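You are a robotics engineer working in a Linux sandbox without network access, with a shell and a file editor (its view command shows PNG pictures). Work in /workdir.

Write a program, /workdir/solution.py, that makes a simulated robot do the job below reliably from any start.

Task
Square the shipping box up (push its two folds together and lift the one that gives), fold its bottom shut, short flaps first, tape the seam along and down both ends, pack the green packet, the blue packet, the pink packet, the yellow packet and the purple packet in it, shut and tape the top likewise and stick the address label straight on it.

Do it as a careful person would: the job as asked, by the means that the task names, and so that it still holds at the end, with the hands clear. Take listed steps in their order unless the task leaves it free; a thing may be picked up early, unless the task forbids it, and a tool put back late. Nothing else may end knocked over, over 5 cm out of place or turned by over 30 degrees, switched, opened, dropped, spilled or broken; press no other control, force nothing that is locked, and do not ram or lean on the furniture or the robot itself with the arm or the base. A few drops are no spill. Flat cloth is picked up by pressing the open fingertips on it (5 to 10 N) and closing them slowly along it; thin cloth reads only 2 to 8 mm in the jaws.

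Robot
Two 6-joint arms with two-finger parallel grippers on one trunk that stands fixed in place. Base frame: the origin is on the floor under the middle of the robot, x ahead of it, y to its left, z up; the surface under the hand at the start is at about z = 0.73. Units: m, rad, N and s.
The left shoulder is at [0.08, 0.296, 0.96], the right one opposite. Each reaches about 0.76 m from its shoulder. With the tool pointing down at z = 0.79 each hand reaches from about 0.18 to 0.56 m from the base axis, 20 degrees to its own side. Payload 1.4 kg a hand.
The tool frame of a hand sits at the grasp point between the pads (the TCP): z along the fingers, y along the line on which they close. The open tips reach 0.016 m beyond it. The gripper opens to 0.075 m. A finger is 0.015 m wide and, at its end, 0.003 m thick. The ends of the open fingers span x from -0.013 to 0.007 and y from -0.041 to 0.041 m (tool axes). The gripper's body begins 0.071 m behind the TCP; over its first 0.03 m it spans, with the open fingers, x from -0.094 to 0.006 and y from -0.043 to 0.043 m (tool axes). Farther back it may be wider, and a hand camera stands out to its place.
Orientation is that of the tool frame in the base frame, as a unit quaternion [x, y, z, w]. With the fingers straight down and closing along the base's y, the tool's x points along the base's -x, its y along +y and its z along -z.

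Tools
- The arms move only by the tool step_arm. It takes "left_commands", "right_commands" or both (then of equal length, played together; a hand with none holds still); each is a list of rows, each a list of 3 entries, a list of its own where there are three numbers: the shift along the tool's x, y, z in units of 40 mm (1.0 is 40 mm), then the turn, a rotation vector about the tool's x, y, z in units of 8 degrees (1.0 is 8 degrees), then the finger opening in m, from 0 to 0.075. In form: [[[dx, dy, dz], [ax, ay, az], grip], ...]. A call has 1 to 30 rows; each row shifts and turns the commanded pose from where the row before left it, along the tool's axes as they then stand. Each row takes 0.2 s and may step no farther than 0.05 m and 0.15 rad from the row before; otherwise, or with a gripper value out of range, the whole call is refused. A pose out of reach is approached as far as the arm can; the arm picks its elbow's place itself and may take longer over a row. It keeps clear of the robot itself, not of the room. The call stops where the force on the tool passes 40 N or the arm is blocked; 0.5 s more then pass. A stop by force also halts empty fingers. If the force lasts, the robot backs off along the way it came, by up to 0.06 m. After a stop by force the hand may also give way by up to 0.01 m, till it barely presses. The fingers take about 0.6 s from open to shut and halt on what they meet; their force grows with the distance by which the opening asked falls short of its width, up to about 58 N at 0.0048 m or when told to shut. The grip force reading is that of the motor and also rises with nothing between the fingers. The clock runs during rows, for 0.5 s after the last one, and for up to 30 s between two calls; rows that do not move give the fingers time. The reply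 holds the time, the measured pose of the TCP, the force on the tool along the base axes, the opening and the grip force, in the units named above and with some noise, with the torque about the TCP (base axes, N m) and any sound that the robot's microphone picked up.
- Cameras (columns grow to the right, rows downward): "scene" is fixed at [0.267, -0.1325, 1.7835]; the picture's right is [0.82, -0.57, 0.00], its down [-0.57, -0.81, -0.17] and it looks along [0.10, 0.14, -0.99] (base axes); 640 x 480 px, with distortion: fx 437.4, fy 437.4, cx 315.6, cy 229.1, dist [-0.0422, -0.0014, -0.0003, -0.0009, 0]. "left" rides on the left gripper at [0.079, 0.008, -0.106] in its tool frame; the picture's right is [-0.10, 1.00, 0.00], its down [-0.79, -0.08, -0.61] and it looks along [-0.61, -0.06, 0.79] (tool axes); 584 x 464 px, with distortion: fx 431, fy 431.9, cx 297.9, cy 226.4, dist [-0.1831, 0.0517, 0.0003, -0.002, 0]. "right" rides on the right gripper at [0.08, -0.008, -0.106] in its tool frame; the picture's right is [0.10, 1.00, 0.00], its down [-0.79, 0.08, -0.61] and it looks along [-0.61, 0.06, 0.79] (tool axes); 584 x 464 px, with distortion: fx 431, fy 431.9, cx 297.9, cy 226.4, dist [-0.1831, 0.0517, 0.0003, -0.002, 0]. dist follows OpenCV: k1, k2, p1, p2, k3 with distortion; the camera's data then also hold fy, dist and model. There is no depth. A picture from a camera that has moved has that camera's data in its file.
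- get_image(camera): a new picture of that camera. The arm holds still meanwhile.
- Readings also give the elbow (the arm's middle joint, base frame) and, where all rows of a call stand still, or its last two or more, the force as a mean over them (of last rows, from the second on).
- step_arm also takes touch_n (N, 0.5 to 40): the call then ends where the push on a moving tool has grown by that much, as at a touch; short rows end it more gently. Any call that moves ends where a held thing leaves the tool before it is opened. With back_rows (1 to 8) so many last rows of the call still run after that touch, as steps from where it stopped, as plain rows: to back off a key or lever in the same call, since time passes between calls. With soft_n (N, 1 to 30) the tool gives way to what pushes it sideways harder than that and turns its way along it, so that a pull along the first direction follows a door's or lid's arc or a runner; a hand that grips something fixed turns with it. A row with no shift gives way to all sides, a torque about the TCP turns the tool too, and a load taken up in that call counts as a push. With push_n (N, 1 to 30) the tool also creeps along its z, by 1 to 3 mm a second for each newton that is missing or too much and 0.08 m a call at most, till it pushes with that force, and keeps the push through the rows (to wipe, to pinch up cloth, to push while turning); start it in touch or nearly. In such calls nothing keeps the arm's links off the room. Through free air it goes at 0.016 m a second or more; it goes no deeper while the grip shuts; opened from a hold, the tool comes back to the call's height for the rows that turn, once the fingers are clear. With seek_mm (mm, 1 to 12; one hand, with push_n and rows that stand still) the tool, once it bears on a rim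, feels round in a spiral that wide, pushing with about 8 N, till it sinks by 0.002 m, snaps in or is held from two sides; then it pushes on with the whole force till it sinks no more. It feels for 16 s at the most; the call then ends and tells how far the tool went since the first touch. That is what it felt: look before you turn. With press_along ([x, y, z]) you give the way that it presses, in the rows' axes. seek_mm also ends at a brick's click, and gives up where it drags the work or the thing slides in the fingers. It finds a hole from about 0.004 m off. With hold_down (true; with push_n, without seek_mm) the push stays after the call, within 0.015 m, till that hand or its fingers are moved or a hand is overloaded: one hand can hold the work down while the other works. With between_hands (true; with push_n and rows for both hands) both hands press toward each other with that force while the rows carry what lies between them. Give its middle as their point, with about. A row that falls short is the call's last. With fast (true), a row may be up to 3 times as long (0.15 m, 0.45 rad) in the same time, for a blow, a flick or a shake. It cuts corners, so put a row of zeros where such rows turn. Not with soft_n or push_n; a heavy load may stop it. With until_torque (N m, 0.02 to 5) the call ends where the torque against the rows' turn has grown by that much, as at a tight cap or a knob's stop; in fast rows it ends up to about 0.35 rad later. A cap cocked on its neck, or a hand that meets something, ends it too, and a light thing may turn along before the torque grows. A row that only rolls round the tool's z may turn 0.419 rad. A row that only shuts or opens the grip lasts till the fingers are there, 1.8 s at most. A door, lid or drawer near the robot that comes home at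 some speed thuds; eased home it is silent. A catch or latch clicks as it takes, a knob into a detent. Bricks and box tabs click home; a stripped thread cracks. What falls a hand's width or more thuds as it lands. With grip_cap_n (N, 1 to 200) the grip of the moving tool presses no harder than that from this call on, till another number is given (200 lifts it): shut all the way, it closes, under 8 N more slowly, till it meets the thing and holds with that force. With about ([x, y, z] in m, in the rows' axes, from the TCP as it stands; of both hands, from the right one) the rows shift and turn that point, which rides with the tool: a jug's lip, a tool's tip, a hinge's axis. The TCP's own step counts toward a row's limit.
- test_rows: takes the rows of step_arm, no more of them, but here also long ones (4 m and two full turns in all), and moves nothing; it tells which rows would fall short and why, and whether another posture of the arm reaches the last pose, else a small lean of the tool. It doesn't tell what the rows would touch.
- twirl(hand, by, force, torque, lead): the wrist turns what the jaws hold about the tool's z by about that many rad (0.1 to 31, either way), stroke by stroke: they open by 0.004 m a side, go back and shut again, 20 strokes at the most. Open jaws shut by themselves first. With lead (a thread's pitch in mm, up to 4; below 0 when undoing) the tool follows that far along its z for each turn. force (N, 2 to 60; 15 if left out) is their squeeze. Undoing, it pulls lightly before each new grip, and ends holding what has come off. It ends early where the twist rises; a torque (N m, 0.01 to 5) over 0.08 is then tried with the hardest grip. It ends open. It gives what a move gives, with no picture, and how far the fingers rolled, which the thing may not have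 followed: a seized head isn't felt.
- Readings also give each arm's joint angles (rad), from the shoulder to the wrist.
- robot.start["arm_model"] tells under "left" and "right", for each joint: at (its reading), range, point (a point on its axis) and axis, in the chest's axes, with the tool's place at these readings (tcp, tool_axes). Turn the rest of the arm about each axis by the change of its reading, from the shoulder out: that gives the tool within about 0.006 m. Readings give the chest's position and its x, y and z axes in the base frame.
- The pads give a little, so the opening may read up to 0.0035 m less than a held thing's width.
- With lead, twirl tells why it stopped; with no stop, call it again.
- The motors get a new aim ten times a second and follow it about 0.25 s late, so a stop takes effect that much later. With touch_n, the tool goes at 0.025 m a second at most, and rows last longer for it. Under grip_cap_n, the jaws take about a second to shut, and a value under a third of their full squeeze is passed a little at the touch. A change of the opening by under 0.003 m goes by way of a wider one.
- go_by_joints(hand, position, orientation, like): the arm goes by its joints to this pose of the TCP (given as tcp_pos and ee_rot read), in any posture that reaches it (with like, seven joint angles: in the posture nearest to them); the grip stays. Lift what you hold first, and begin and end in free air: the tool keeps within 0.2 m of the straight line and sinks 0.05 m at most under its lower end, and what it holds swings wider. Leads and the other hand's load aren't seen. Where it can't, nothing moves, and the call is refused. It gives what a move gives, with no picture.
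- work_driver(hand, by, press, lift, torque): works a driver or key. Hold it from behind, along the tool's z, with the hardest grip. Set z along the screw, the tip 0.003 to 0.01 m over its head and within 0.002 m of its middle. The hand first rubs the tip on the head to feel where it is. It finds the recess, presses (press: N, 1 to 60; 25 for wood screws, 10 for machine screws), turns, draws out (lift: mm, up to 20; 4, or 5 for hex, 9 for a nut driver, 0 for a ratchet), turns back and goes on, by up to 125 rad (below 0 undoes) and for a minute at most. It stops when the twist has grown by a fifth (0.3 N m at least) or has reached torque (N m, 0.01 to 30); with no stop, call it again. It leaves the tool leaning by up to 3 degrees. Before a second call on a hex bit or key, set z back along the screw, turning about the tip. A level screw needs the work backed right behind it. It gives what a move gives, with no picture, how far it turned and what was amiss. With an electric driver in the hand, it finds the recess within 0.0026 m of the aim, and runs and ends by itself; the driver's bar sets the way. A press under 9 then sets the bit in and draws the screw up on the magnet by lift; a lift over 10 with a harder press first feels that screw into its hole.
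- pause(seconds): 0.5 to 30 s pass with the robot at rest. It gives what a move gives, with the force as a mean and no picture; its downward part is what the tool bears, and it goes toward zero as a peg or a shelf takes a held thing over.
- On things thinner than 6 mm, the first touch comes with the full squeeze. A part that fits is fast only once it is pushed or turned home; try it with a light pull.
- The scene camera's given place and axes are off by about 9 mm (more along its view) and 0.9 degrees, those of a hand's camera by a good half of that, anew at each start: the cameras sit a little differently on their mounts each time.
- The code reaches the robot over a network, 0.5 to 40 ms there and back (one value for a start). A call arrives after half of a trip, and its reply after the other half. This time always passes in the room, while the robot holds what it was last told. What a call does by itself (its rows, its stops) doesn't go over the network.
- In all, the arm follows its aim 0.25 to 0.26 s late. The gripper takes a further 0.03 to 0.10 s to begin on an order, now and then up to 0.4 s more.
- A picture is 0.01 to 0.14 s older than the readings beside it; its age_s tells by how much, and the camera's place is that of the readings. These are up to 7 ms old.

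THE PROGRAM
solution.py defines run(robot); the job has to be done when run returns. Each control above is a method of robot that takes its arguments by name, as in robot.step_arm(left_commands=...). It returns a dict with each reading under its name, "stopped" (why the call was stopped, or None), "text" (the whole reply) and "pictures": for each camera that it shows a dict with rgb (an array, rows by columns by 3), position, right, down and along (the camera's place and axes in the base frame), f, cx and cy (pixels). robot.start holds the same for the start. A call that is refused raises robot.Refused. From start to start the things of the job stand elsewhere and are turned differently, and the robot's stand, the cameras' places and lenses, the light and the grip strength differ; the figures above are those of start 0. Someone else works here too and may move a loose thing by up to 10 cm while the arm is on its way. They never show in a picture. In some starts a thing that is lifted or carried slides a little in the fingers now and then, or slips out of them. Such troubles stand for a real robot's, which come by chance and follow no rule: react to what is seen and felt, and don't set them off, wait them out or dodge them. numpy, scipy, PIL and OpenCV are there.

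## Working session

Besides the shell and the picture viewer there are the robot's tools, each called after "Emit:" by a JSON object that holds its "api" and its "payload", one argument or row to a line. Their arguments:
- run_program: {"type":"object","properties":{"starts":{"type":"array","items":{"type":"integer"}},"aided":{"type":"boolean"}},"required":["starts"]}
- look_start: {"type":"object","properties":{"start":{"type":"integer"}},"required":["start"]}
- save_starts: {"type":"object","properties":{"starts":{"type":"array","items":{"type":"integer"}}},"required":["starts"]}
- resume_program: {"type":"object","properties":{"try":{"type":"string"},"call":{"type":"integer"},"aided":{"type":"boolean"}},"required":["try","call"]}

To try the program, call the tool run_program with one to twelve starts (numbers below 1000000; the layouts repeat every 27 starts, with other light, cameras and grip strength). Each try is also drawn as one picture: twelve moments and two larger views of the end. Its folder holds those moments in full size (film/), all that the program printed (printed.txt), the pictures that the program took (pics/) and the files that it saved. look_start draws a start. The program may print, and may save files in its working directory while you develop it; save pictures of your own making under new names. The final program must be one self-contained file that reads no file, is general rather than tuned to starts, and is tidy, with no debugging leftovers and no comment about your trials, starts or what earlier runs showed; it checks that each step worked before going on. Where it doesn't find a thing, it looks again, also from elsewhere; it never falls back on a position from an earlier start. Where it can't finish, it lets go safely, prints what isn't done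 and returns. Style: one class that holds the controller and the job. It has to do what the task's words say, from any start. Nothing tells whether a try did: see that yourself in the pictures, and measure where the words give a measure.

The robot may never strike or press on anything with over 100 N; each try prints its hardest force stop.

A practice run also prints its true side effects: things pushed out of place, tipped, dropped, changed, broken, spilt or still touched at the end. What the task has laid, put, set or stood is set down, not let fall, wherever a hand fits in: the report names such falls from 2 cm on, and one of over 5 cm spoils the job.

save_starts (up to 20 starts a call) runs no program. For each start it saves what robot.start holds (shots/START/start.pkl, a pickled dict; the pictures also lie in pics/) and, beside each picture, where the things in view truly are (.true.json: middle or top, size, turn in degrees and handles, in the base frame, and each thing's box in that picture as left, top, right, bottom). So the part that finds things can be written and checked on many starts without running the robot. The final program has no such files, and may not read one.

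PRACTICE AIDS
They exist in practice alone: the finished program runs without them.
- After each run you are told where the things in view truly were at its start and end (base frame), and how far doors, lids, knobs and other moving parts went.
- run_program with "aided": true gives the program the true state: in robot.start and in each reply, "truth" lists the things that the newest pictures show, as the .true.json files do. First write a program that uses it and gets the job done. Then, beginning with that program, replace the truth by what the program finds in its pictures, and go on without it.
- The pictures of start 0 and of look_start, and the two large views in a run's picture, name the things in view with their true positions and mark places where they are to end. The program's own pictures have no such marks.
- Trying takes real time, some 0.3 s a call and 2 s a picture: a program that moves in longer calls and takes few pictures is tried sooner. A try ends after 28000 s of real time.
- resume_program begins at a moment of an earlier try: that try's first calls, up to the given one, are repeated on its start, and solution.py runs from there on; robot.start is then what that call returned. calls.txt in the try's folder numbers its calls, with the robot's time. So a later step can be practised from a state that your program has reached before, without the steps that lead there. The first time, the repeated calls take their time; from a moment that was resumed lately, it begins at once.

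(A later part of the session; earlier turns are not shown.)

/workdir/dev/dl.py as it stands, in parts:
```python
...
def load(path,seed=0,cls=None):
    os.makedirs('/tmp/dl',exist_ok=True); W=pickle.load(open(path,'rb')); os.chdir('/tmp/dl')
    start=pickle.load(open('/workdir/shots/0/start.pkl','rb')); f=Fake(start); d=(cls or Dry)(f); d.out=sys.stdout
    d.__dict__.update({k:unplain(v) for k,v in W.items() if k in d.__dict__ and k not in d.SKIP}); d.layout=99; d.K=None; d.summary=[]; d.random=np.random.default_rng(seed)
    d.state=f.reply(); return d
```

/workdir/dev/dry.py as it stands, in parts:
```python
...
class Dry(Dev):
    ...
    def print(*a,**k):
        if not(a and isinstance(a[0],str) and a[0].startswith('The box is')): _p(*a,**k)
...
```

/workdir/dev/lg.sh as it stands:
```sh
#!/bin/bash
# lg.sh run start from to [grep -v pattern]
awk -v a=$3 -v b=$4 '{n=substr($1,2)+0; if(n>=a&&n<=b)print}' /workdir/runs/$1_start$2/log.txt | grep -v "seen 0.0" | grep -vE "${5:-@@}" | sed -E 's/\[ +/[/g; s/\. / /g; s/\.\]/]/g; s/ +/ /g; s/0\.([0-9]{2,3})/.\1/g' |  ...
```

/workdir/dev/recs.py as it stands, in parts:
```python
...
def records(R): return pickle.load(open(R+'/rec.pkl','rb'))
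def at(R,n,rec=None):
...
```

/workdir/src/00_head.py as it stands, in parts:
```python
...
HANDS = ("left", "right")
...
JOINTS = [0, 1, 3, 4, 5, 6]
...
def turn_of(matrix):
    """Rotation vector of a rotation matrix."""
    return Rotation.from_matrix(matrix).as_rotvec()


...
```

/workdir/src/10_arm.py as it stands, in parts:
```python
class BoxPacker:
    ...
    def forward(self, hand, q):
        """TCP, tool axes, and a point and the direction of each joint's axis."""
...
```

```bash
cd /workdir; W=230 dev/lg.sh 057 10 104 106 | grep "see box"; W=230 dev/lg.sh 057 10 113 116 | grep "see box";  grep -n "#237" runs/057_start10/log.txt | head -1; echo; cat src/35_see.py
```

```text
#105 see box 1 0.0 SURE merit 2.55 seen .90 off [-3 -13 -0] err [-2 -1 -0] rot[-0 -0 0] skew 92/92
#105 see box 1 0.0 no merit 1.34 seen .75 off [-15 3 0] err [-12 24 -82] rot[-0 -0 0] skew 2/92
#105 see box 1 0.0 no merit 1.44 seen .80 off [11 21 27] err [16 53 -15] rot[-0 -0 0] skew 55/92
#105 see box 1 0.0 SURE merit 2.03 seen .83 off [3 9 16] err [6 29 -5] rot[-0 -0 0] skew 72/92
#105 see box 1 0.0 SURE merit 2.56 seen .89 off [0 2 4] err [2 16 -2] rot[-0 -0 0] skew 80/92
#105 see box 1 0.0 no merit 1.64 seen .82 off [-5 -25 3] err [3 16 -3] rot[-0 -0 -0] skew 104/92
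#113 see box 1 0.0 no merit 1.28 seen .87 off [4 -5 -0] err [15 70 -0] rot[-0 0 -0] skew 87/92
#113 see box 1 0.0 no merit 1.69 seen .55 off [-17 -13 0] err [-22 -19 -82] rot[-0 0 0] skew 2/92
#113 see box 1 0.0 no merit 1.52 seen .58 off [-5 -10 14] err [-8 -4 -29] rot[-0 0 1] skew 41/92
#113 see box 1 0.0 SURE merit 2.37 seen .66 off [7 4 15] err [7 28 -5] rot[-0 0 0] skew 71/92
#113 see box 1 0.0 SURE merit 2.53 seen .80 off [2 -21 1] err [7 29 -4] rot[-0 0 0] skew 71/92
#113 see box 1 0.0 no merit 1.01 seen .80 off [4 -8 4] err [19 89 -1] rot[-0 0 -0] skew 98/92
#116 see box 1 0.0 SURE merit 2.30 seen .98 off [-0 -2 0] err [7 28 -5] rot[-0 -0 0] skew 72/92
#116 see box 1 0.0 no merit 1.01 seen .99 off [-17 -15 0] err [-23 -19 -82] rot[-0 -0 0] skew 2/92
#116 see box 1 0.0 no merit 1.22 seen .98 off [-4 -9 17] err [-7 -2 -26] rot[-0 -0 0] skew 44/92
#116 see box 1 0.0 SURE merit 1.83 seen .98 off [6 -4 13] err [7 21 -7] rot[-0 -0 0] skew 67/92
#116 see box 1 0.0 SURE merit 2.23 seen .97 off [1 -20 -0] err [6 31 -5] rot[-0 -0 0] skew 70/92
#116 see box 1 0.0 no merit .61 seen .97 off [7 4 3] err [22 101 -2] rot[-0 -0 0] skew 102/92
417:#237   tape_seam 583.2 |l [ 0.254 -0.01   1.03 ] e[ -5.   6. -30.] 6.2d F[ 3. -5.  1.] g21.7/51 stopped in row 8 (left hand): the arm was blocked; the commanded pose is now the measured one stopped in row 8 (left hand): the arm was blocked; the commanded pose is now the measured one

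    # ---------------------------------------------------------------- finding outlines

    @staticmethod
    def sample(image, pixels):
        pixels = pixels.astype(np.float32)
        return cv2.remap(image, pixels[..., 0], pixels[..., 1], cv2.INTER_LINEAR)

    def plan(self, view, image, height):
        """An image of a view as it falls on a level plane."""
        return self.sample(image, self.project(view, np.stack(np.broadcast_arrays(PLAN_X[:, None], PLAN_Y, height), -1)))

    @staticmethod
    def colours(view):
        """For each pixel the logarithms of red and of blue over green, and of blue."""
        if "colours" not in view:
            logs = np.log(cv2.GaussianBlur(view["rgb"].astype(np.float32), (0, 0), 0.7) + 5)
            view["colours"] = np.dstack([logs[..., ::2] - logs[..., 1:2], logs[..., 2]])
        return view["colours"]

    def table_grey(self, views):
        """The commonest greyish colour on the table in a camera's views."""
        middle = (np.abs(PLAN_X - 0.5) < 0.22)[:, None] & (np.abs(PLAN_Y - 0.17) < 0.42)
        seen = np.vstack([self.plan(view, self.colours(view), TABLE)[middle & (self.plan(view, view["clear"], TABLE) == 255)]
                          for view in views])
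        grey = np.array([0.05, -0.02])
        for radius in (0.15, 0.1, 0.06, 0.04):
            grey = np.median(seen[np.linalg.norm(seen[:, :2] - grey[:2], axis=1) < radius], 0)
        return grey.astype(np.float32)

    def likeness(self, view, name):
        """How much each pixel looks like a thing, from 0 to 1."""
        colours = self.colours(view) - self.grey[view["name"]]
        if name == "label":
            return np.clip(0.35 + colours[..., 2] / 0.8, 0, 1)
        size = np.hypot(*HUES[name])
        u, v = np.float32(HUES[name] / size)
        along, off = colours[..., 0] * u + colours[..., 1] * v, np.abs(colours[..., 0] * v - colours[..., 1] * u)
        return np.float32(np.clip(1.5 * along / size - 0.5, 0, 1) * np.clip(2 - off / (0.02 + 0.17 * np.abs(along)), 0, 1))

    @staticmethod
    def cover(view, blocks, height):
        """The cells of a plan that blocks cover in a view."""
        cells, eye = np.zeros((len(PLAN_X), len(PLAN_Y)), np.uint8), view["place"]
        for centre, rot, half in blocks:
            corners = centre + (CORNERS * half) @ rot.T - eye
            flat = eye + corners * (height - eye[2]) / np.minimum(corners[:, 2:], -0.01)
            polygon = np.round((flat[:, 1::-1] - [PLAN_Y[0], PLAN_X[0]]) / CELL * 8).astype(np.int32)
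            cv2.fillConvexPoly(cells, cv2.convexHull(polygon), 1, shift=3)
        return cells

    def in_sight(self, view, hiders, height):
        """The cells of a plan that neither the robot nor anything higher hides."""
        higher = [block for block in hiders if block[0][2] + np.abs(block[1][2]) @ block[2] > height + 0.01]
        return np.float32((self.plan(view, view["clear"], height) == 255) & (self.cover(view, higher, height) == 0))

    def search(self, name, view, shape, guess, turns, reach, hiders):
        """Where near a guess (x, y, yaw) a shape best covers the thing's colour: the score, the share in sight and the place."""
        height = np.mean([centre[2] for centre, _, _ in shape(*guess)])
        known = self.in_sight(view, hiders, height)
        seen = self.plan(view, self.likeness(view, name), height) * known
        for turns, reach, doubt in ((turns, reach + CELL, 0.0), (np.arange(-9, 10, 3), 0.03, 0.004))[:1 + bool(reach)]:
            found = []
            near = (np.hypot(PLAN_X[:, None] - guess[0], PLAN_Y - guess[1]) <= reach).astype(np.uint8)
            row, column = int((guess[0] - PLAN_X[0]) / CELL), int((guess[1] - PLAN_Y[0]) / CELL)
            for turned in turns:
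                inside = self.cover(view, shape(guess[0], guess[1], guess[2] + turned), height)
                ring = cv2.dilate(inside, np.ones((7, 7), np.uint8)) - inside
                ring[row, column] |= 1 - inside[row, column]
                left, top, width, depth = cv2.boundingRect(inside + ring)
                window = np.s_[top:top + depth, left:left + width]
                total = partial(cv2.filter2D, ddepth=-1, anchor=(column - left, row - top), borderType=cv2.BORDER_CONSTANT)
                scores = total(seen - 0.35 * known, kernel=np.float32(inside[window])) - total(seen, kernel=np.float32(ring[window]))
                _, score, _, (k, i) = cv2.minMaxLoc(scores, near)
                found.append((score / (0.65 * inside.sum() + 1) - doubt * abs(turned),
                              (guess[0] + (i - row) * CELL, guess[1] + (k - column) * CELL, guess[2] + turned)))
            score, guess = max(found)
        inside = self.cover(view, shape(*guess), height)
        return score, (known * inside).sum() / max(inside.sum(), 1), np.array(guess)

    @staticmethod
    def first_hit(eye, points, blocks):
        """How far along the way from the eye to each point the nearest block begins; infinite where there is none."""
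        centres, rots, halves = blocks
        start, way = (eye - centres)[:, None] @ rots, (points - eye) @ rots + 1e-12
        ends = np.array([(sign * halves[:, None] - start) / way for sign in (1, -1)])
        enter, leave = ends.min(0).max(-1), ends.max(0).min(-1)
        return np.where((enter < leave) & (leave > 0), enter, np.inf).min(0)

    @staticmethod
    def edge_points(blocks, spacing=0.007):
        """Points along the edges of blocks, and the edges' directions."""
        points, directions = [], []
        for centre, rot, half in blocks:
            for axis in range(3):
                count = int(2 * half[axis] / spacing + 0.5)
                shares = np.eye(3)[axis] * ((2 * np.arange(count) + 1) / max(count, 1))[:, None]
                points.append(centre + ((CORNERS[CORNERS[:, axis] < 0, None] + shares) * half).reshape(-1, 3) @ rot.T)
                directions.append(np.tile(rot[:, axis], (4 * count, 1)))
        return np.vstack(points), np.vstack(directions)

    def find_edges(self, name, view, points, directions, blocks, hiders, reach):
        """Of the points on the outline in a view: their indices, the outward directions, and how far out the true edge lies."""
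        eye, sides = view["place"], cross(directions, points - view["place"])
        sides /= np.linalg.norm(sides, axis=1)[:, None]
        covered = [np.isfinite(self.first_hit(eye, points + sides * offset, blocks)) for offset in (-0.0002, 0.0002)]
        sides *= np.where(covered[0], 1, -1)[:, None]
        index = np.flatnonzero(covered[0] != covered[1])
        step = np.linalg.norm(points.mean(0) - eye) / self.lens[view["name"]][0][0, 0] / 2
        offsets = step * np.arange(-int(reach / step) - 7, int(reach / step) + 8)
        if len(index):
            index = index[np.isinf(self.first_hit(eye, points[index] + sides[index] * 0.004, blocks))]
        if len(index):
            index = index[(self.first_hit(eye, points[index], hiders) > 0.99) & (
                self.sample(view["clear"], self.project(view, points[index, None] + sides[index, None] * offsets[::4, None])) == 255).all(1)]
        if not len(index):
            return index, sides[index], np.zeros(0), np.zeros(0)
        pixels = self.project(view, points[index, None] + sides[index, None] * offsets[:, None])
        sums = np.cumsum(self.sample(self.likeness(view, name), pixels), 1)
        within = (sums[:, 5:-5] - sums[:, :-10]) / 5
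        drop = np.maximum(within - (sums[:, 10:] - sums[:, 5:-5]) / 5, 0)
        rgb = self.sample(view["rgb"].astype(np.float32), pixels)
        slope = np.linalg.norm(rgb[:, 7:-3] - rgb[:, 4:-6], axis=2)
        merit = (drop + 0.1 * within) * slope * np.exp(-0.5 * (offsets[5:-5] / reach) ** 2)
        best, rows = np.clip(merit.argmax(1), 1, merit.shape[1] - 2), np.arange(len(index))
        before, peak, after = (slope[rows, best + k] for k in (-1, 0, 1))
        nudge = np.clip((after - before) / np.maximum(2 * (2 * peak - before - after), 1e-3), -1, 1)
        weights = np.maximum(np.clip(4 * drop[rows, best] - 0.6, 0, 1), 0.5 * within[rows, best] * (peak > 25))
        return index, sides[index], offsets[best + 5] + step * (0.5 + nudge), weights

    def fit(self, name, views, shape, guess, spread, hiders):
        """Adjust the values of a shape till its outline lies on the thing's edges. Returns them and the share that does."""
        values, spread = np.array(guess, float), np.array(spread, float)
        for reach in (0.016, 0.011, 0.007, 0.005, 0.004):
            blocks = shape(*values)
            points, directions = self.edge_points(blocks)
            moves = np.stack([self.edge_points(shape(*values + step))[0] - points for step in np.diag(spread) / 100], -1) * 100
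            index, sides, offsets, weights = (np.concatenate(part) for part in zip(
                *[self.find_edges(name, view, points, directions, stack(blocks), stack(hiders), reach) for view in views]))
            jac, step = np.einsum("ni,nik->nk", sides, moves[index]), np.zeros(len(values))
            for scale in np.array([1.0, 0.6, 0.4, 0.3, 0.3]) * reach:
                trust = weights / (1 + ((offsets - jac @ step) / scale) ** 2) ** 2 / 0.003 ** 2
                step = np.linalg.solve(jac.T * trust @ jac + np.eye(len(step)), jac.T * trust @ offsets + (guess - values) / spread)
            values = values + step * spread
        return values, (weights * (np.abs(offsets - jac @ step) < 0.0025)).sum() / max(len(index), 20)
```

```bash
cd /workdir; cat dev/recs.py; cat > /tmp/t2.py <<'E'
exec(open('/workdir/dev/recs.py').read())
for R,ns in (('057_start10',(234,237)),):
    rec=records('/workdir/runs/'+R)
    for r in rec:
        if ns[0]<=r['n']<=ns[1] and r['name']=='step_arm':
            print(r['n'],r['name'],r['reply']['text'][:1500])
            for row in r['kw']['left_commands']: print(np.round(row[0],3)*40,np.round(row[1],2)*8,row[2])
            print('goal',r['snap']['goal'],'aim',r['snap']['aim'],r['snap']['offset'])
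E
python3 /tmp/t2.py; grep -n -E "STEP|SETBACK|RECOVER|APPROACH|SPOT|bend|VEER|SIGHT" runs/057_start1/log.txt | cut -c1-230 | sed -n 8,40p
```

```text
import sys,glob,pickle,os
os.environ['OMP_NUM_THREADS']=os.environ['OPENBLAS_NUM_THREADS']='1'
exec(compile(''.join(open(f).read() for f in sorted(glob.glob('/workdir/src/*.py')))+open('/workdir/dev/harness.py').read(),'sol','exec'))
DRY=True
class Stub:
    Refused=ValueError
    start=pickle.load(open('/workdir/shots/0/start.pkl','rb'))
def records(R): return pickle.load(open(R+'/rec.pkl','rb'))
def at(R,n,rec=None):
    "a Dev as it stood after call n of a run"
    rec=[r for r in rec or records(R) if r['n']<=n]; cwd=os.getcwd(); os.chdir('/tmp'); d=Dev(Stub()); os.chdir(cwd); d.out=sys.stdout
    S=pickle.load(open(R+'/ck_end.pkl','rb')); S.update(rec[-1]['snap'])
    d.__dict__.update({k:unplain(v) for k,v in S.items() if k not in d.SKIP}); d.state=[x for x in rec if 'left_tcp_pos' in x['reply']][-1]['reply']
    d.cargo={h:np.zeros((0,5)) for h in HANDS}
    if d.holding['left']=='gun': d.hold_gun(*d.gun_hold)
    for r in rec[-3:]: d.calls=r['n']; d.see(r['reply'])
    return d
def view(R,n,d,rec=None):
    r=[r for r in rec or records(R) if r['n']==n][0]; v=dict(r['view']); v['rgb']=np.ascontiguousarray(cv2.imread('%s/v%04d_%s.png'%(R,n,v['name']))[:,:,::-1]); v['clear']=d.clear_of_robot(v); return v
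def show_fit(b,name,view,blocks,hiders,s=2,reach=0.005,pad=25):
    pts,dirs=b.edge_points(blocks); i,sd,off,w=b.find_edges(name,view,pts,dirs,stack(blocks),stack(hiders),reach)
    im=(255*(view['rgb']/255)**0.7).astype('u1'); im[view['clear']==0]//=2; im=cv2.resize(im,None,fx=s,fy=s,interpolation=cv2.INTER_CUBIC)
    for p,q,ww in zip(b.project(view,pts[i]),b.project(view,pts[i]+sd*off[:,None]),w):
        cv2.circle(im,tuple(((p+.5)*s).astype(int)),1,(0,0,255),-1); cv2.circle(im,tuple(((q+.5)*s).astype(int)),2,(255,int(255*ww),0),-1)
    P=b.project(view,pts); P=P[(P>-90).all(1)]
    if len(P):
        lo=np.maximum((P.min(0)-pad)*s,0).astype(int); hi=((P.max(0)+pad)*s).astype(int); im=im[lo[1]:hi[1],lo[0]:hi[0]]
    return im[:,:,::-1]
def sheet(ims,h=300,f='/workdir/v/m.png'):
    ims=[cv2.resize(i,None,fx=h/i.shape[0],fy=h/i.shape[0]) for i in ims if i.size]; cv2.imwrite(f,np.hstack(ims))
234 step_arm clock: 579.1
left_tcp_pos: [0.252, -0.0272, 1.1937]
left_ee_rot: [0.306, 0.652, -0.323, 0.614]
left_ft_force: [2.7, -0.8, 0.7]
left_moment: [0.09, 0.01, -0.04]
left_finger_gap: 0.0217
left_finger_force: 50.7
left_joint angles: [1.121, -0.489, 0.0, 2.086, 0.012, 1.768, 0.054]
left_elbow: [0.0144, 0.3929, 1.1951]
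right_tcp_pos: [0.4499, 0.1118, 0.9292]
right_ee_rot: [-0.594, 0.696, 0.275, 0.295]
right_ft_force: [2.1, 1.6, 10.6]
right_moment: [0.14, 0.01, 0.04]
right_finger_gap: 0.0553
right_finger_force: 0.3
right_joint angles: [0.696, 0.75, 0.0, 1.145, 0.576, 1.037, -0.527]
right_elbow: [0.2143, -0.1725, 1.154]
left joints allow a turn about the tool's z of: [2.094, -1.92]
chest position: [-0.0001, -0.0, 0.9599]
chest axes: [[1.0, 0.0, 0.0001], [0.0, 1.0, 0.0], [-0.0001, 0.0, 1.0]]
[27.04 -5.72 -7.16] [1.44 3.12 4.64] 0.0
[26.56 -7.24 -7.32] [1.6  3.04 4.72] 0.0
[26.   -8.84 -7.48] [1.84 3.04 4.8 ] 0.0
[ 25.32 -10.4   -7.64] [2.08 2.96 4.88] 0.0
[0. 0. 0.] [0. 0. 0.] 0.0
[13.2  18.4  11.64] [-1.52 -1.44  6.4 ] 0.0
[17.92 16.8   8.8 ] [-1.28 -0.48  6.32] 0.0
[19.68 15.92  6.96] [-1.36 -0.32  6.24] 0.0
[21.28 14.88  5.28] [-1.36 -0.16  6.24] 0.0
[22.76 13.76  3.8 ] [-1.44 -0.08  6.24] 0.0
[24.08 12.52  2.44] [-1.44  0.08  6.32] 0.0
[25.32 11.2   1.24] [-1.44  0.24  6.4 ] 0.0
[26.48  9.8   0.2 ] [-1.44  0.32  6.48] 0.0
[0. 0. 0.] [0. 0. 0.] 0.0
[-13.2    6.04  18.6 ] [-1.28 -4.48  5.2 ] 0.0
[-17.84   4.44  10.76] [-1.28 -5.76  5.04] 0.0
[-16.8    5.64  10.  ] [-1.76 -5.68  4.8 ] 0.0
[-15.6    6.84   9.  ] [-2.32 -5.52  4.64] 0.0
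goal {'left': array([ 1.111, -0.491,  2.083,  0.027,  1.754,  0.061]), 'right': array([ 0.692,  0.765,  1.119,  0.594,  1.044, -0.524])} aim {'left': array([ 1.116, -0.499,  2.068, -0.088,  1.763,  0.06 ]), 'right': array([ 0.698,  0.821,  1.177,  0.71 ,  1.105, -0.53 ])} {'left': array([-0.053,  0.004, -0.001,  0.075, -0.026, -0.021]), 'right': array([ 0.036,  0.001, -0.006, -0.026, -0.014, -0.029])}
237 step_arm clock: 583.2
left_tcp_pos: [0.2484, -0.0251, 1.0549]
left_ee_rot: [0.331, 0.682, -0.296, 0.581]
left_ft_force: [-1.2, -0.1, -1.6]
left_moment: [-0.07, -0.11, 0.01]
left_finger_gap: 0.0217
left_finger_force: 50.9
left_joint angles: [1.131, -0.463, 0.0, 2.522, -0.335, 1.778, 0.051]
left_elbow: [0.0181, 0.3911, 1.1942]
right_tcp_pos: [0.4562, 0.1214, 0.9424]
right_ee_rot: [-0.595, 0.678, 0.286, 0.323]
right_ft_force: [-0.4, 0.2, 1.7]
right_moment: [0.02, -0.02, 0.0]
right_finger_gap: 0.0553
right_finger_force: 0.5
right_joint angles: [0.696, 0.744, 0.0, 1.141, 0.52, 1.011, -0.525]
right_elbow: [0.2111, -0.1734, 1.155]
left joints allow a turn about the tool's z of: [2.094, -1.92]
chest position: [-0.0, -0.0, 0.9599]
chest axes: [[1.0, 0.0, 0.0], [0.0, 1.0, 0.0], [0.0, 0.0, 1.0]]
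stops so far: 1
stopped in row 8 (left hand): the arm was blocked; the commanded pose is now the measured one
[ 2.28 -0.2   1.52] [ 0.   -0.08  0.  ] 0.0
[ 5.64  1.28 -6.16] [ 0.08 -1.36 -0.32] 0.0
[14.84  0.84 -0.88] [-0.   -0.   -0.08] 0.0
[14.92  0.84 -0.88] [-0.   -0.   -0.08] 0.0
[15.32  0.84 -0.68] [-0.    0.08 -0.  ] 0.0
[21.6   0.76  1.8 ] [-0.08  0.96  0.16] 0.0
[17.24  0.84 -0.08] [-0.    0.32  0.  ] 0.0
[15.12  0.88 -0.88] [-0.    0.   -0.08] 0.0
goal {'left': array([ 1.118, -0.479,  2.506, -0.409,  1.761,  0.062]), 'right': array([ 0.692,  0.765,  1.119,  0.594,  1.044, -0.524])} aim {'left': array([ 1.123, -0.488,  2.491, -0.523,  1.771,  0.065]), 'right': array([ 0.698,  0.821,  1.177,  0.71 ,  1.105, -0.53 ])} {'left': array([-0.053,  0.004, -0.001,  0.075, -0.026, -0.021]), 'right': array([ 0.036,  0.001, -0.006, -0.026, -0.014, -0.029])}
115:#97 SETBACK not where it was: purple confirm < approach < approach < carry_box < roll_box < stand_on_top
116:#97 RECOVER True False
128:#103 SPOT roll_box 0.96 [ 0.38  0.15 90.  ] room 1.73 {'right': 1.0, 'left': 0.96} 0.5s
129:#103 APPROACH carry_box box right 1.00 [ 23.97 -28.73  23.77] left 0.96 [108.75 -29.61 -37.52]
142:#110 STEP 2 sealing the bottom t=218 cpu=48
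145:#111 APPROACH fold_short box right 1.00 [170.46  23.88  69.54  53.29  21.59 -27.47  -7.73   8.8 ] left 1.00 [151.98  40.    45.9   41.67  17.72 -24.11   4.59  -0.42]
152:#115     bend left 142
153:#115     bend right 143
160:#118 SPOT bring_box 0.78 [ 0.365  0.065 33.469] room 1.37 {'right': 0.79, 'left': 0.78, 'hold': 1.0} 24.2s
161:#118 APPROACH steer box right 1.00 [ -0.04 -40.89]
184:#129 APPROACH fold_long box right 0.79 [ 0.08 54.   43.31 65.33 19.43] left 0.78 [122.81 -29.1   59.15  15.62  14.76 -29.13  34.49   0.77]
190:#133     bend left 49
191:#133     bend right 48
194:#134     bend left 88
195:#134     bend right 86
202:#140 VEER 0 room 1.50
203:#140 APPROACH take_gun gun left 1.50 
227:#161 SETBACK the left arm can't get there travel < tape_seam < seal
228:#161 RECOVER True True
251:#178 VEER 0 room 1.50
252:#178 APPROACH take_gun gun left 1.50 
269:#194 SIGHT shift 4.1 turned -0.7 true piv 1.3 roller off [-3. -2.  6.]
272:#195 SETBACK stopped in row 8 (left hand): the arm was blocked; the commanded pose is now the measured one heed_stop < send < move < tape_seam < seal
273:#195 RECOVER True True
296:#212 VEER 0 room 1.50
297:#212 APPROACH take_gun gun left 1.50 
313:#227 SIGHT shift 3.2 turned 0.7 true piv -0.0 roller off [-3. -2.  3.]
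316:#228 SETBACK stopped in row 8 (left hand): the arm was blocked; the commanded pose is now the measured one heed_stop < send < move < tape_seam < seal
317:#228 RECOVER True True
340:#245 VEER 0 room 1.50
341:#245 APPROACH take_gun gun left 1.50 
362:#265 SIGHT shift 6.8 turned -1.1 true piv 2.0 roller off [-2. -4.  9.]
365:#266 SETBACK stopped in row 8 (left hand): the arm was blocked; the commanded pose is now the measured one heed_stop < send < move < tape_seam < seal
```

```bash
cd /workdir; W=330 dev/lg.sh 057 1 148 162 " T "; W=200 dev/lg.sh 057 1 192 196 ; for s in 17 20 24 2; do grep -E "SETBACK|STEP" runs/057_start$s/log.txt | cut -c1-250; echo; done
```

```text
#148 travel 352.3 |l [.294 .099 1.136] e[1 -0 4] 0.6d F[0 -0 -0] g21.9/53 
#149 travel 354.9 |l [.217 -.026 1.134] e[-1 5 -29] 6.1d F[1 -2 3] g21.9/53 stopped in row 8 (left hand): the arm was blocked; the commanded pose is now the measured one stopped in row 8 (left hand): the arm was blocked; the commanded pose is now the measured one
#150 travel 355.7 |l [.218 -.026 1.135] e[1 0 1] 0.2d F[-0 -0 -0] g21.9/53 
#151 travel 356.4 |r [.419 .104 .951] e[2 4 9] 1.7d F[0 0 -1] g55.4/0 
#152 travel 358.5 |r [.413 .093 .931] e[1 4 0] 0.5d F[-0 -1 -10] g55.4/0 
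#153 travel 359.9 |l [.217 -.025 1.135] e[-1 7 -28] 6.3d F[1 -2 3] g21.9/52 stopped in row 1 (left hand): the arm was blocked; the commanded pose is now the measured one stopped in row 1 (left hand): the arm was blocked; the commanded pose is now the measured one
#154 travel 360.7 |l [.218 -.024 1.135] e[1 0 0] 0.2d F[-0 0 0] g21.9/53 
#155 travel 361.4 |r [.42 .108 .951] e[2 4 8] 1.8d F[0 -0 -1] g55.4/0 
#156 travel 363.5 |r [.412 .09 .93 ] e[0 -0 -0] 0.4d F[-0 -1 -11] g55.4/0 
#157 travel 365.2 |l [.216 -.023 1.136] e[-3 8 -26] 6.1d F[2 -3 2] g21.9/53 stopped in row 1 (left hand): the arm was blocked; the commanded pose is now the measured one stopped in row 1 (left hand): the arm was blocked; the commanded pose is now the measured one
#158 travel 365.9 |l [.216 -.023 1.138] e[1 0 1] 0.3d F[-0 -0 -0] g21.9/53 
#159 travel 366.6 |r [.419 .103 .95 ] e[2 3 8] 1.4d F[0 0 -1] g55.4/0 
#160 travel 368.8 |r [.413 .092 .93 ] e[1 2 0] 0.3d F[0 -1 -11] g55.4/0 
#161 travel 370.4 |l [.219 -.025 1.139] e[-0 7 -23] 5.4d F[1 -2 3] g21.9/53 stopped in row 1 (left hand): the arm was blocked; the commanded pose is now the measured one stopped in row 1 (left hand): the arm was blocked; the commanded pose is now the measured one
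#161 SETBACK the left arm can't get there travel < tape_seam < seal
#161 RECOVER True True
#162 recover 371.9 |l [.219 -.025 1.139] e[0 -0 -1] 0.1d F[-0 0 0] g21.9/53 
#192 travel 438.5 |l [.22 -.027 1.162] e[1 2 -1] 0.6d F[-0 -0 -0] g21.7/53 
#194 SIGHT shift 4.1 turned -0.7 true piv 1.3 roller off [-3 -2 6]
#195 tape_seam 442.6 |l [.215 -.02 1.026] e[-3 8 -28] 6.3d F[2 -3 3] g21.7/53 stopped in row 8 (left hand): the arm was blocked; the commanded pose is now the measured one stopped in row 8 (left hand)
#195 T box [.37 .075 .866] d[-2 4 -0] rot[-0 0 1] skew 90 91 89 83 83 gun slip [-3 -2 2] roller [-144 29 -81]
#195 SETBACK stopped in row 8 (left hand): the arm was blocked; the commanded pose is now the measured one heed_stop < send < move < tape_seam < seal
#195 RECOVER True True
#196 recover 444.6 |l [.211 -.011 1.001] e[-4 9 -25] 5.6d F[1 -2 3] g21.7/53 stopped in row 5 (left hand): the arm was blocked; the commanded pose is now the measured one stopped in row 5 (left hand):
#196 T box [.371 .076 .866] d[-1 5 -0] rot[-0 -0 1] skew 90 91 89 77 77 gun slip [-3 -1 3]
#0 STEP 0 finding the things t=0 cpu=0
#58 STEP 1 squaring the box t=72 cpu=15
#104 STEP 2 sealing the bottom t=195 cpu=32
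#167 STEP 3 laying the tape gun down t=386 cpu=86
#175 STEP 4 turning the box over t=408 cpu=86
#190 STEP 5 packing the green packet t=472 cpu=117
#218 STEP 6 packing the blue packet t=542 cpu=136
#241 SETBACK a pose is out of the right arm's reach posture < move < grasp < fetch < pack
#262 STEP 7 packing the pink packet t=647 cpu=167
#269 SETBACK the fingers have missed the pink packet grasp < fetch < pack
#288 STEP 8 packing the yellow packet t=705 cpu=182
#293 SETBACK a pose is out of the left arm's reach posture < move < drag < choose_pick < pack
#321 STEP 9 packing the purple packet t=786 cpu=209
#336 STEP 10 sealing the top t=823 cpu=219
#378 SETBACK a pose is out of reach heed_stop < send < move < tape_seam < seal
#405 SETBACK a pose is out of reach heed_stop < send < move < tape_seam < seal
#432 SETBACK a pose is out of reach heed_stop < send < move < tape_seam < seal
#459 SETBACK a pose is out of reach heed_stop < send < move < tape_seam < seal
#478 SETBACK the long flaps catch on the short ones fold_long < seal
#496 SETBACK the long flaps catch on the short ones fold_long < seal
#514 SETBACK the long flaps catch on the short ones fold_long < seal
#519 STEP 11 putting the gun back t=1314 cpu=470
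#536 STEP 12 clearing the hands t=1337 cpu=472

#0 STEP 0 finding the things t=0 cpu=0
#58 STEP 1 squaring the box t=71 cpu=15
#104 STEP 2 sealing the bottom t=203 cpu=40
#163 SETBACK stopped in row 11 (left hand): the force on the tool passed its limit at 40 N (the readings are from after the stop); the commanded pose is now the measured one heed_stop < send < move < roll_tape < tape_seam < seal
#222 STEP 3 laying the tape gun down t=522 cpu=125
#230 STEP 4 turning the box over t=545 cpu=126
#248 STEP 5 packing the green packet t=597 cpu=137
#274 STEP 6 packing the blue packet t=666 cpu=159
#305 SETBACK the box isn't in sight take_stock < take_stock < pack
#340 SETBACK the box isn't in sight take_stock < take_stock < pack
#375 SETBACK the box isn't in sight take_stock < take_stock < pack
#410 SETBACK the box isn't in sight take_stock < take_stock < pack
#445 SETBACK the box isn't in sight take_stock < take_stock < pack
#480 SETBACK the box isn't in sight take_stock < take_stock < pack
#515 SETBACK the box isn't in sight take_stock < take_stock < pack
#519 STEP 7 putting the gun back t=1219 cpu=293
#536 STEP 8 clearing the hands t=1245 cpu=300

#0 STEP 0 finding the things t=0 cpu=0
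#58 STEP 1 squaring the box t=71 cpu=20
#115 SETBACK no free way for the left arm find_way < travel < park < take_stock < take_stock < square < stand_on_top
#164 SETBACK the box doesn't stay square square < stand_on_top
#212 SETBACK the box doesn't stay square square < stand_on_top
#260 SETBACK the box doesn't stay square square < stand_on_top
#319 STEP 2 sealing the bottom t=858 cpu=186
#324 SETBACK stopped in row 27 (left hand): the force on the tool passed its limit at 43 N (the readings are from after the stop); the commanded pose is now the measured one heed_stop < send < move < fold_short < seal
#372 SETBACK the box doesn't get to its place bring_box < fold_short < seal
#415 SETBACK the box isn't in sight take_stock < take_stock < fold_short < seal
#481 SETBACK the box isn't in sight take_stock < take_stock < steer < bring_box < seal
#540 SETBACK not where it was: box confirm < approach < approach < fold_long < seal
#559 SETBACK not where it was: box confirm < approach < approach < steer < bring_box < seal
#587 SETBACK not where it was: box confirm < approach < approach < steer < bring_box < seal
#591 STEP 3 putting the gun back t=1672 cpu=536
#624 STEP 4 clearing the hands t=1722 cpu=547

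#0 STEP 0 finding the things t=0 cpu=0
#58 STEP 1 squaring the box t=71 cpu=19
#111 STEP 2 sealing the bottom t=210 cpu=38
#176 STEP 3 laying the tape gun down t=405 cpu=88
#184 STEP 4 turning the box over t=428 cpu=89
#199 STEP 5 packing the green packet t=480 cpu=106
#227 STEP 6 packing the blue packet t=553 cpu=126
#244 STEP 7 packing the pink packet t=598 cpu=138
#268 STEP 8 packing the yellow packet t=658 cpu=151
#302 SETBACK stopped in row 6 (left hand): the force on the tool passed its limit at 40 N (the readings are from after the stop); the commanded pose is now the measured one heed_stop < send < move < drag < choose_pick < pack
#332 STEP 9 packing the purple packet t=811 cpu=201
#357 STEP 10 sealing the top t=875 cpu=217
#419 STEP 11 laying the tape gun down t=1045 cpu=312
#427 STEP 12 sticking the label t=1068 cpu=313
#459 STEP 13 putting the gun back t=1135 cpu=319
#478 STEP 14 clearing the hands t=1163 cpu=322
```

```bash
cd /workdir; cat > /tmp/t3.py <<'E'
exec(open('/workdir/dev/recs.py').read())
out=[]
for R in sorted(glob.glob('/workdir/runs/05[67]_*')):
    try: rec=records(R); d=at(R,100,rec)
    except Exception as e: print(R,e); continue
    for r in rec:
        if r['name']!='step_arm' or r['n']<60: continue
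        S=r['snap']; rep=r['reply']; st=rep['stopped'] or ''
        d.base=S['base']
        for h in HANDS:
            if h+'_commands' not in r['kw']: continue
            if st and (h not in st or 'blocked' not in st): continue
            q=S['goal'][h] if st else np.array(rep[h+'_joint angles'])[JOINTS]
            a,A=d.forward(h,S['aim'][h])[:2]; p,P=d.forward(h,q)[:2]
            lag=a-p; F=np.array(rep[h+'_ft_force'])
            out.append((R[-11:],r['n'],h,bool(st),S['holding'][h],np.linalg.norm(lag),np.linalg.norm(turn_of(A@P.T)),lag,F,np.linalg.norm(S['push'][h][:3]),q))
pickle.dump(out,open('/tmp/lags.pkl','wb'))
for o in out:
    if o[3]: print(o[0],o[1],o[2],o[4],'lag %.0f %.2f'%(o[5]*1000,o[6]),(o[7]*1000).round(0),'push %.0f'%o[9],o[10].round(2))
print()
ok=[o for o in out if not o[3] and o[4]=='gun' and o[9]<0.1]
for o in sorted(ok,key=lambda o:-o[5])[:25]: print(o[0],o[1],o[2],o[4],'lag %.0f %.2f'%(o[5]*1000,o[6]),(o[7]*1000).round(0),o[8],o[10].round(2))
E
python3 /tmp/t3.py
```

```text
21-- Forward-pointing tool at x<0.3: "arm would meet the robot's body". After "out of reach" my resync is wrong by 3-5 deg.
22:- "arm was blocked" when aim-vs-measured rotation >0.5 rad (~24 N sideways). After any stop, resync with go_by_joints(current aim) in free air (0.7 s). Moving feeder/purple 7 cm was NOT reported as a side effect.
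23-- Robot beam: x<0.17, |y|<0.41, z .81-.89. Layout 7 has the flat box under it; 0,10,19,21 have the feeder at the right fold. dev/plot.py draws layouts.
24-- Rigid 2-hand tumble is out of reach; use "lathe": right hand's open tips on right wall roll, left closed tip is a pivot.
25-- resume replays are NOT deterministic (run 016 replay did not square); cached once resumed.
--
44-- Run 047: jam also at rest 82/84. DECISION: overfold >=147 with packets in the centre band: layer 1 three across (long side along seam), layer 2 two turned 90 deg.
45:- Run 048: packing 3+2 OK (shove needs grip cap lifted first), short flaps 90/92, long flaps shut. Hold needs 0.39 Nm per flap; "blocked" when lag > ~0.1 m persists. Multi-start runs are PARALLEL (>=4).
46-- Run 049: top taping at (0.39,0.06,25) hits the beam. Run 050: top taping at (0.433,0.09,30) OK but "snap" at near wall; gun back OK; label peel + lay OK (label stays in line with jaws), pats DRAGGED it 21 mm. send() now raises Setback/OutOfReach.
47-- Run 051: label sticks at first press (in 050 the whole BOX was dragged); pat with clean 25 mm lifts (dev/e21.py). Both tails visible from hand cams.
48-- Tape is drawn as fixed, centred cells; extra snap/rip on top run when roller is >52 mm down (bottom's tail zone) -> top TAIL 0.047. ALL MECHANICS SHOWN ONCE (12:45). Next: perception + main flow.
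--
056_start13 120 right None lag 85 0.26 [-4. 61. 59.] push 12 [ 0.72  0.69  1.91 -0.13  1.43  0.95]
056_start13 135 right None lag 86 0.27 [-3. 61. 60.] push 12 [ 0.73  0.67  1.93 -0.14  1.44  0.98]
056_start13 171 right None lag 75 0.25 [10. 50. 55.] push 11 [ 0.69  0.38  2.23 -0.14  1.48  1.06]
/057_start1 149 left gun lag 38 0.14 [-0. -1. 38.] push 0 [ 1.24 -0.51  2.09  0.01  1.72  0.03]
/057_start1 153 left gun lag 52 0.17 [-2.  5. 51.] push 0 [ 1.24 -0.51  2.09  0.01  1.72  0.03]
/057_start1 157 left gun lag 52 0.17 [-4.  5. 51.] push 0 [ 1.24 -0.51  2.09  0.01  1.72  0.03]
/057_start1 161 left gun lag 55 0.18 [-0.  5. 55.] push 0 [ 1.24 -0.51  2.09  0.01  1.72  0.03]
/057_start1 188 left gun lag 38 0.14 [-0. -1. 38.] push 0 [ 1.22 -0.52  2.1   0.01  1.68  0.03]
/057_start1 195 left gun lag 38 0.14 [ 0. -4. 38.] push 0 [ 1.23 -0.52  2.52 -0.39  1.69  0.03]
/057_start1 196 left gun lag 44 0.15 [ 2. -6. 43.] push 0 [ 1.23 -0.51  2.53 -0.3   1.7   0.03]
/057_start1 221 left gun lag 37 0.14 [-0. -1. 37.] push 0 [ 1.23 -0.51  2.09  0.01  1.72  0.03]
/057_start1 228 left gun lag 38 0.14 [-0. -3. 38.] push 0 [ 1.24 -0.53  2.54 -0.44  1.73  0.03]
/057_start1 229 left gun lag 44 0.15 [ 2. -5. 43.] push 0 [ 1.24 -0.51  2.55 -0.35  1.74  0.03]
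/057_start1 255 left gun lag 38 0.14 [ 3.  0. 38.] push 0 [ 1.22 -0.49  2.09 -0.    1.71  0.03]
/057_start1 259 left gun lag 52 0.17 [-3.  5. 52.] push 0 [ 1.22 -0.49  2.09 -0.    1.71  0.03]
/057_start1 266 left gun lag 38 0.14 [ 0. -4. 38.] push 0 [ 1.23 -0.49  2.5  -0.4   1.72  0.04]
/057_start1 267 left gun lag 43 0.15 [ 2. -6. 43.] push 0 [ 1.23 -0.48  2.51 -0.3   1.72  0.04]
057_start10 237 left gun lag 38 0.14 [ 1. -4. 37.] push 0 [ 1.12 -0.48  2.51 -0.41  1.76  0.06]
057_start10 267 left gun lag 38 0.14 [ 1. -4. 37.] push 0 [ 1.11 -0.47  2.5  -0.43  1.77  0.06]
057_start10 293 left gun lag 38 0.14 [ 3.  0. 38.] push 0 [ 1.11 -0.51  2.1   0.01  1.74  0.06]
057_start10 297 left gun lag 59 0.19 [-5.  4. 58.] push 0 [ 1.11 -0.51  2.1   0.01  1.74  0.06]
057_start10 304 left gun lag 37 0.14 [ 1. -6. 37.] push 0 [ 1.11 -0.49  2.46 -0.3   1.74  0.07]
057_start10 333 left gun lag 38 0.14 [ 1. -4. 38.] push 0 [ 1.12 -0.51  2.52 -0.41  1.75  0.06]

056_start20 156 left gun lag 78 0.20 [-30.   8.  72.] [-3.6  2.5 -9. ] [ 0.28  0.38  1.1  -0.06  1.57  1.58]
056_start20 242 left gun lag 68 0.24 [-1. -5. 68.] [-0.6 -1.7 -4.8] [ 0.74 -0.62  2.25  0.23  1.45  0.02]
056_start20 205 left gun lag 68 0.23 [-0. -5. 68.] [-0.8 -0.1 -5.3] [ 0.77 -0.61  2.26  0.21  1.47  0.03]
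057_start17 459 left gun lag 68 0.11 [  6.  -8. -67.] [-2.8  3.9 -9.2] [ 0.93 -0.44  2.38 -0.31  1.49  0.03]
056_start20 168 left gun lag 68 0.23 [-1. -5. 68.] [-1.3 -1.6 -4.9] [ 0.74 -0.62  2.25  0.22  1.44  0.02]
057_start17 405 left gun lag 68 0.11 [  4.  -9. -67.] [ 0.7  0.6 -1.4] [ 0.92 -0.44  2.38 -0.32  1.49  0.04]
056_start20 327 left gun lag 68 0.24 [-1. -5. 67.] [-0.4 -2.2 -4.4] [ 0.75 -0.61  2.26  0.22  1.39  0.01]
056_start20 364 left gun lag 67 0.24 [-0. -5. 66.] [-1.4  0.1 -6.8] [ 0.76 -0.6   2.24  0.23  1.4   0.01]
056_start20 291 left gun lag 66 0.24 [ 0. -4. 66.] [-1.5 -1.7 -6.4] [ 0.73 -0.59  2.23  0.24  1.33  0.  ]
057_start17 378 left gun lag 61 0.13 [  2.  -8. -60.] [-0.4  1.9 -6.2] [ 0.92 -0.42  2.38 -0.31  1.5   0.04]
057_start17 407 left gun lag 59 0.17 [-2.  3. 59.] [-0.1 -3.6 -5.9] [ 0.92 -0.53  2.38 -0.22  1.48  0.04]
057_start17 432 left gun lag 58 0.10 [  5. -12. -57.] [-2.8  4.4 -8.9] [ 0.93 -0.43  2.37 -0.26  1.5   0.04]
056_start20 194 left gun lag 58 0.18 [-14.   2.  56.] [ 1.8  1.4 -3.3] [ 0.43 -0.08  1.22  0.63  1.59  1.6 ]
057_start10 269 left gun lag 58 0.18 [-0. -5. 57.] [ 1.7 -0.9 -6.8] [ 1.14 -0.57  2.51 -0.21  1.8   0.06]
/057_start1 163 left gun lag 57 0.18 [-4.  5. 56.] [ 0.5  0.4 -7.4] [ 1.25 -0.55  2.05  0.21  1.74  0.03]
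057_start10 335 left gun lag 56 0.18 [-1. -5. 56.] [ 1.8  0.1 -7.9] [ 1.14 -0.62  2.52 -0.18  1.79  0.05]
057_start10 239 left gun lag 56 0.18 [-0. -5. 56.] [ 1.3  0.4 -8.1] [ 1.15 -0.58  2.5  -0.18  1.8   0.05]
057_start10 306 left gun lag 56 0.17 [-0. -5. 56.] [ 0.9 -0.2 -9.1] [ 1.13 -0.58  2.44 -0.08  1.76  0.07]
056_start20 352 left gun lag 56 0.17 [-24.   5.  51.] [ 5.8 -0.2  1.5] [ 0.27  0.07  1.38 -0.3   1.12  0.24]
057_start10 301 left gun lag 56 0.18 [-4.  4. 56.] [-1.3  0.6 -8.9] [ 1.11 -0.51  2.1   0.    1.74  0.05]
/057_start1 225 left gun lag 54 0.18 [-3.  4. 54.] [-0.9  0.  -8.4] [ 1.23 -0.51  2.09  0.02  1.71  0.03]
/057_start1 230 left gun lag 54 0.17 [ 0. -7. 53.] [ 0.7 -2.8 -5.4] [ 1.26 -0.62  2.53 -0.11  1.75  0.04]
/057_start1 263 left gun lag 54 0.18 [-5.  3. 54.] [ 1.9  2.7 -8.4] [ 1.22 -0.49  2.09  0.01  1.71  0.02]
/057_start1 192 left gun lag 53 0.17 [-3.  4. 53.] [-1.2 -0.4 -8.7] [ 1.22 -0.52  2.1   0.02  1.68  0.02]
/057_start1 197 left gun lag 53 0.17 [ 1. -9. 52.] [ 0.  -0.2 -8.6] [ 1.25 -0.62  2.51 -0.06  1.72  0.04]
```

```bash
cd /workdir; cat > /tmp/t4.py <<'E'
import pickle,numpy as np
np.set_printoptions(precision=2,suppress=True,linewidth=200)
out=pickle.load(open('/tmp/lags.pkl','rb'))
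ok=[o for o in out if not o[3] and not (o[0].endswith('057_start17') and o[1]>370)]
F=np.array([np.linalg.norm(o[8]) for o in ok]); L=np.array([o[5] for o in ok])
for lo,hi in zip([0,1,1.5,2,2.5,3,4,5,6,8,10,12,15],[1,1.5,2,2.5,3,4,5,6,8,10,12,15,40]):
    i=np.flatnonzero((F>=lo)&(F<hi)); i=i[np.argsort(-L[i])][:5]
    print(lo,hi,((F>=lo)&(F<hi)).sum(),' | '.join('%s#%d %s %.0f F%.1f q0=%.1f'%(ok[k][0][-11:].replace('_start','.'),ok[k][1],ok[k][4] or ok[k][2][0],L[k]*1000,F[k],ok[k][10][0]) for k in i))
E
python3 /tmp/t4.py;  W=260 dev/lg.sh 057 17 372 380
```

```text
0 1 98 056.24#216 l 74 F0.9 q0=-0.5 | /056.0#176 gun 36 F0.2 q0=1.1 | 056.20#357 gun 36 F1.0 q0=1.1 | /056.0#173 gun 35 F0.5 q0=1.1 | 056.22#146 gun 35 F0.5 q0=0.9
1 1.5 155 056.24#177 l 95 F1.3 q0=-0.5 | 056.24#212 l 74 F1.2 q0=-0.5 | 056.24#201 l 63 F1.4 q0=-0.5 | 056.24#203 l 63 F1.0 q0=-0.5 | 057.10#334 gun 44 F1.4 q0=1.1
1.5 2 258 056.24#186 l 106 F1.8 q0=-0.5 | /057.1#162 gun 44 F1.7 q0=1.2 | /056.5#414 gun 40 F1.6 q0=0.6 | /056.5#151 gun 39 F1.8 q0=1.1 | 057.13#323 gun 37 F1.7 q0=0.8
2 2.5 368 056.24#188 l 105 F2.2 q0=-0.5 | 056.24#171 l 98 F2.1 q0=-0.5 | 056.24#214 l 74 F2.1 q0=-0.5 | 056.24#197 l 66 F2.1 q0=-0.5 | 057.10#238 gun 43 F2.4 q0=1.1
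2.5 3 420 056.24#190 l 105 F2.6 q0=-0.5 | 056.24#175 l 94 F2.7 q0=-0.5 | 056.24#199 l 65 F2.6 q0=-0.5 | 056.20#241 gun 45 F2.9 q0=0.8 | 056.20#326 gun 44 F3.0 q0=0.8
3 4 755 056.24#184 l 107 F3.8 q0=-0.5 | 056.24#173 l 95 F3.4 q0=-0.5 | 056.24#210 l 76 F3.5 q0=-0.5 | /057.2#301 l 48 F3.3 q0=0.5 | 057.22#144 gun 43 F3.9 q0=1.2
4 5 546 056.20#327 gun 68 F4.9 q0=0.8 | 056.20#194 gun 58 F4.0 q0=0.4 | 056.22#150 gun 58 F4.1 q0=0.8 | 057.22#224 l 52 F5.0 q0=0.1 | 057.17#303 l 47 F4.9 q0=0.5
5 6 369 056.20#242 gun 68 F5.1 q0=0.7 | 056.20#205 gun 68 F5.4 q0=0.8 | 056.20#168 gun 68 F5.3 q0=0.7 | 056.20#352 gun 56 F6.0 q0=0.3 | /056.3#207 gun 51 F5.6 q0=1.0
6 8 587 056.20#364 gun 67 F6.9 q0=0.8 | 056.20#291 gun 66 F6.8 q0=0.7 | 057.20#181 r 62 F7.9 q0=0.8 | /056.5#419 gun 62 F7.7 q0=0.8 | 057.13#324 gun 62 F7.0 q0=0.7
8 10 489 056.20#93 r 80 F9.6 q0=0.7 | /057.1#160 r 80 F9.3 q0=0.6 | 057.10#272 r 77 F8.9 q0=0.7 | 057.10#300 r 77 F8.4 q0=0.7 | 057.10#242 r 77 F8.6 q0=0.7
10 12 276 057.10#90 r 95 F10.2 q0=0.6 | 056.22#155 r 90 F11.9 q0=0.6 | /056.5#93 r 88 F11.2 q0=0.8 | 056.13#170 r 84 F11.1 q0=0.7 | /057.2#408 r 82 F10.7 q0=0.5
12 15 207 056.13#187 r 93 F14.2 q0=0.7 | 057.10#89 r 89 F12.2 q0=0.6 | /056.5#192 r 88 F12.7 q0=0.6 | /056.0#363 r 86 F14.6 q0=0.4 | 056.13#186 r 85 F13.6 q0=0.7
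15 40 48 057.20#156 r 90 F16.8 q0=0.6 | 057.20#211 r 89 F15.6 q0=0.6 | 057.20#271 l 89 F17.2 q0=0.7 | 057.13#332 r 86 F15.4 q0=0.6 | /056.5#424 r 84 F15.2 q0=0.5
#372 take_gun 937.6 |l [.424 .63 .753] e[-3 -0 -1] 0.3d F[-0 -1 -0] g21.9/57 
#372 T box [.427 .084 .782] d[-2 1 0] rot[-0 -0 -0] skew 92 91 91 90 90
#373 take_gun 939.3 |l [.422 .63 .812] e[-2 -1 -1] 0.7d F[-0 0 0] g21.9/57 
#373 T box [.427 .084 .782] d[-2 1 0] rot[-0 -0 -0] skew 92 91 91 90 90 gun slip [-1 3 -2]
#374 travel 947.8 |l [.32 .072 1.099] e[2 -0 5] 1.6d F[-1 0 0] g21.9/57 
#375 travel 949.8 |l [.28 -.02 1.087] e[3 -1 4] 0.8d F[-0 -0 -0] g21.9/57 
#377 SIGHT shift 2.6 turned -0.9 true piv 0.6 roller off [-3 -3 5]
#378 tape_seam 952.4 |l [.281 -.02 1.081] e[3 -1 96] 0.8d F[55 -84 -13] g21.9/56 left hand out of reach, approached as far as the arm can: row 2 (row 2: the arm would meet the other arm; short by .018 m and 0.0 rad)
#378 T box [.427 .084 .782] d[-2 1 0] rot[-0 -0 -0] skew 92 91 91 90 90 gun slip [-2 -1 3] roller [-147 -4 49]
#378 SETBACK a pose is out of reach heed_stop < send < move < tape_seam < seal
#378 RECOVER True True
#379 recover 954.0 |l [.281 -.02 1.082] e[0 -0 0] 0.1d F[0 -0 -0] g21.9/57 
#379 T box [.427 .084 .782] d[-2 1 0] rot[-0 -0 -0] skew 92 91 91 90 90 gun slip [-2 -1 3]
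#380 back_off 955.3 |l [.27 -.004 1.104] e[1 -2 5] 0.5d F[-1 2 0] g21.9/57 
#380 T box [.427 .084 .782] d[-2 1 0] rot[-0 -0 -0] skew 92 91 91 90 90 gun slip [-3 -0 3]
```

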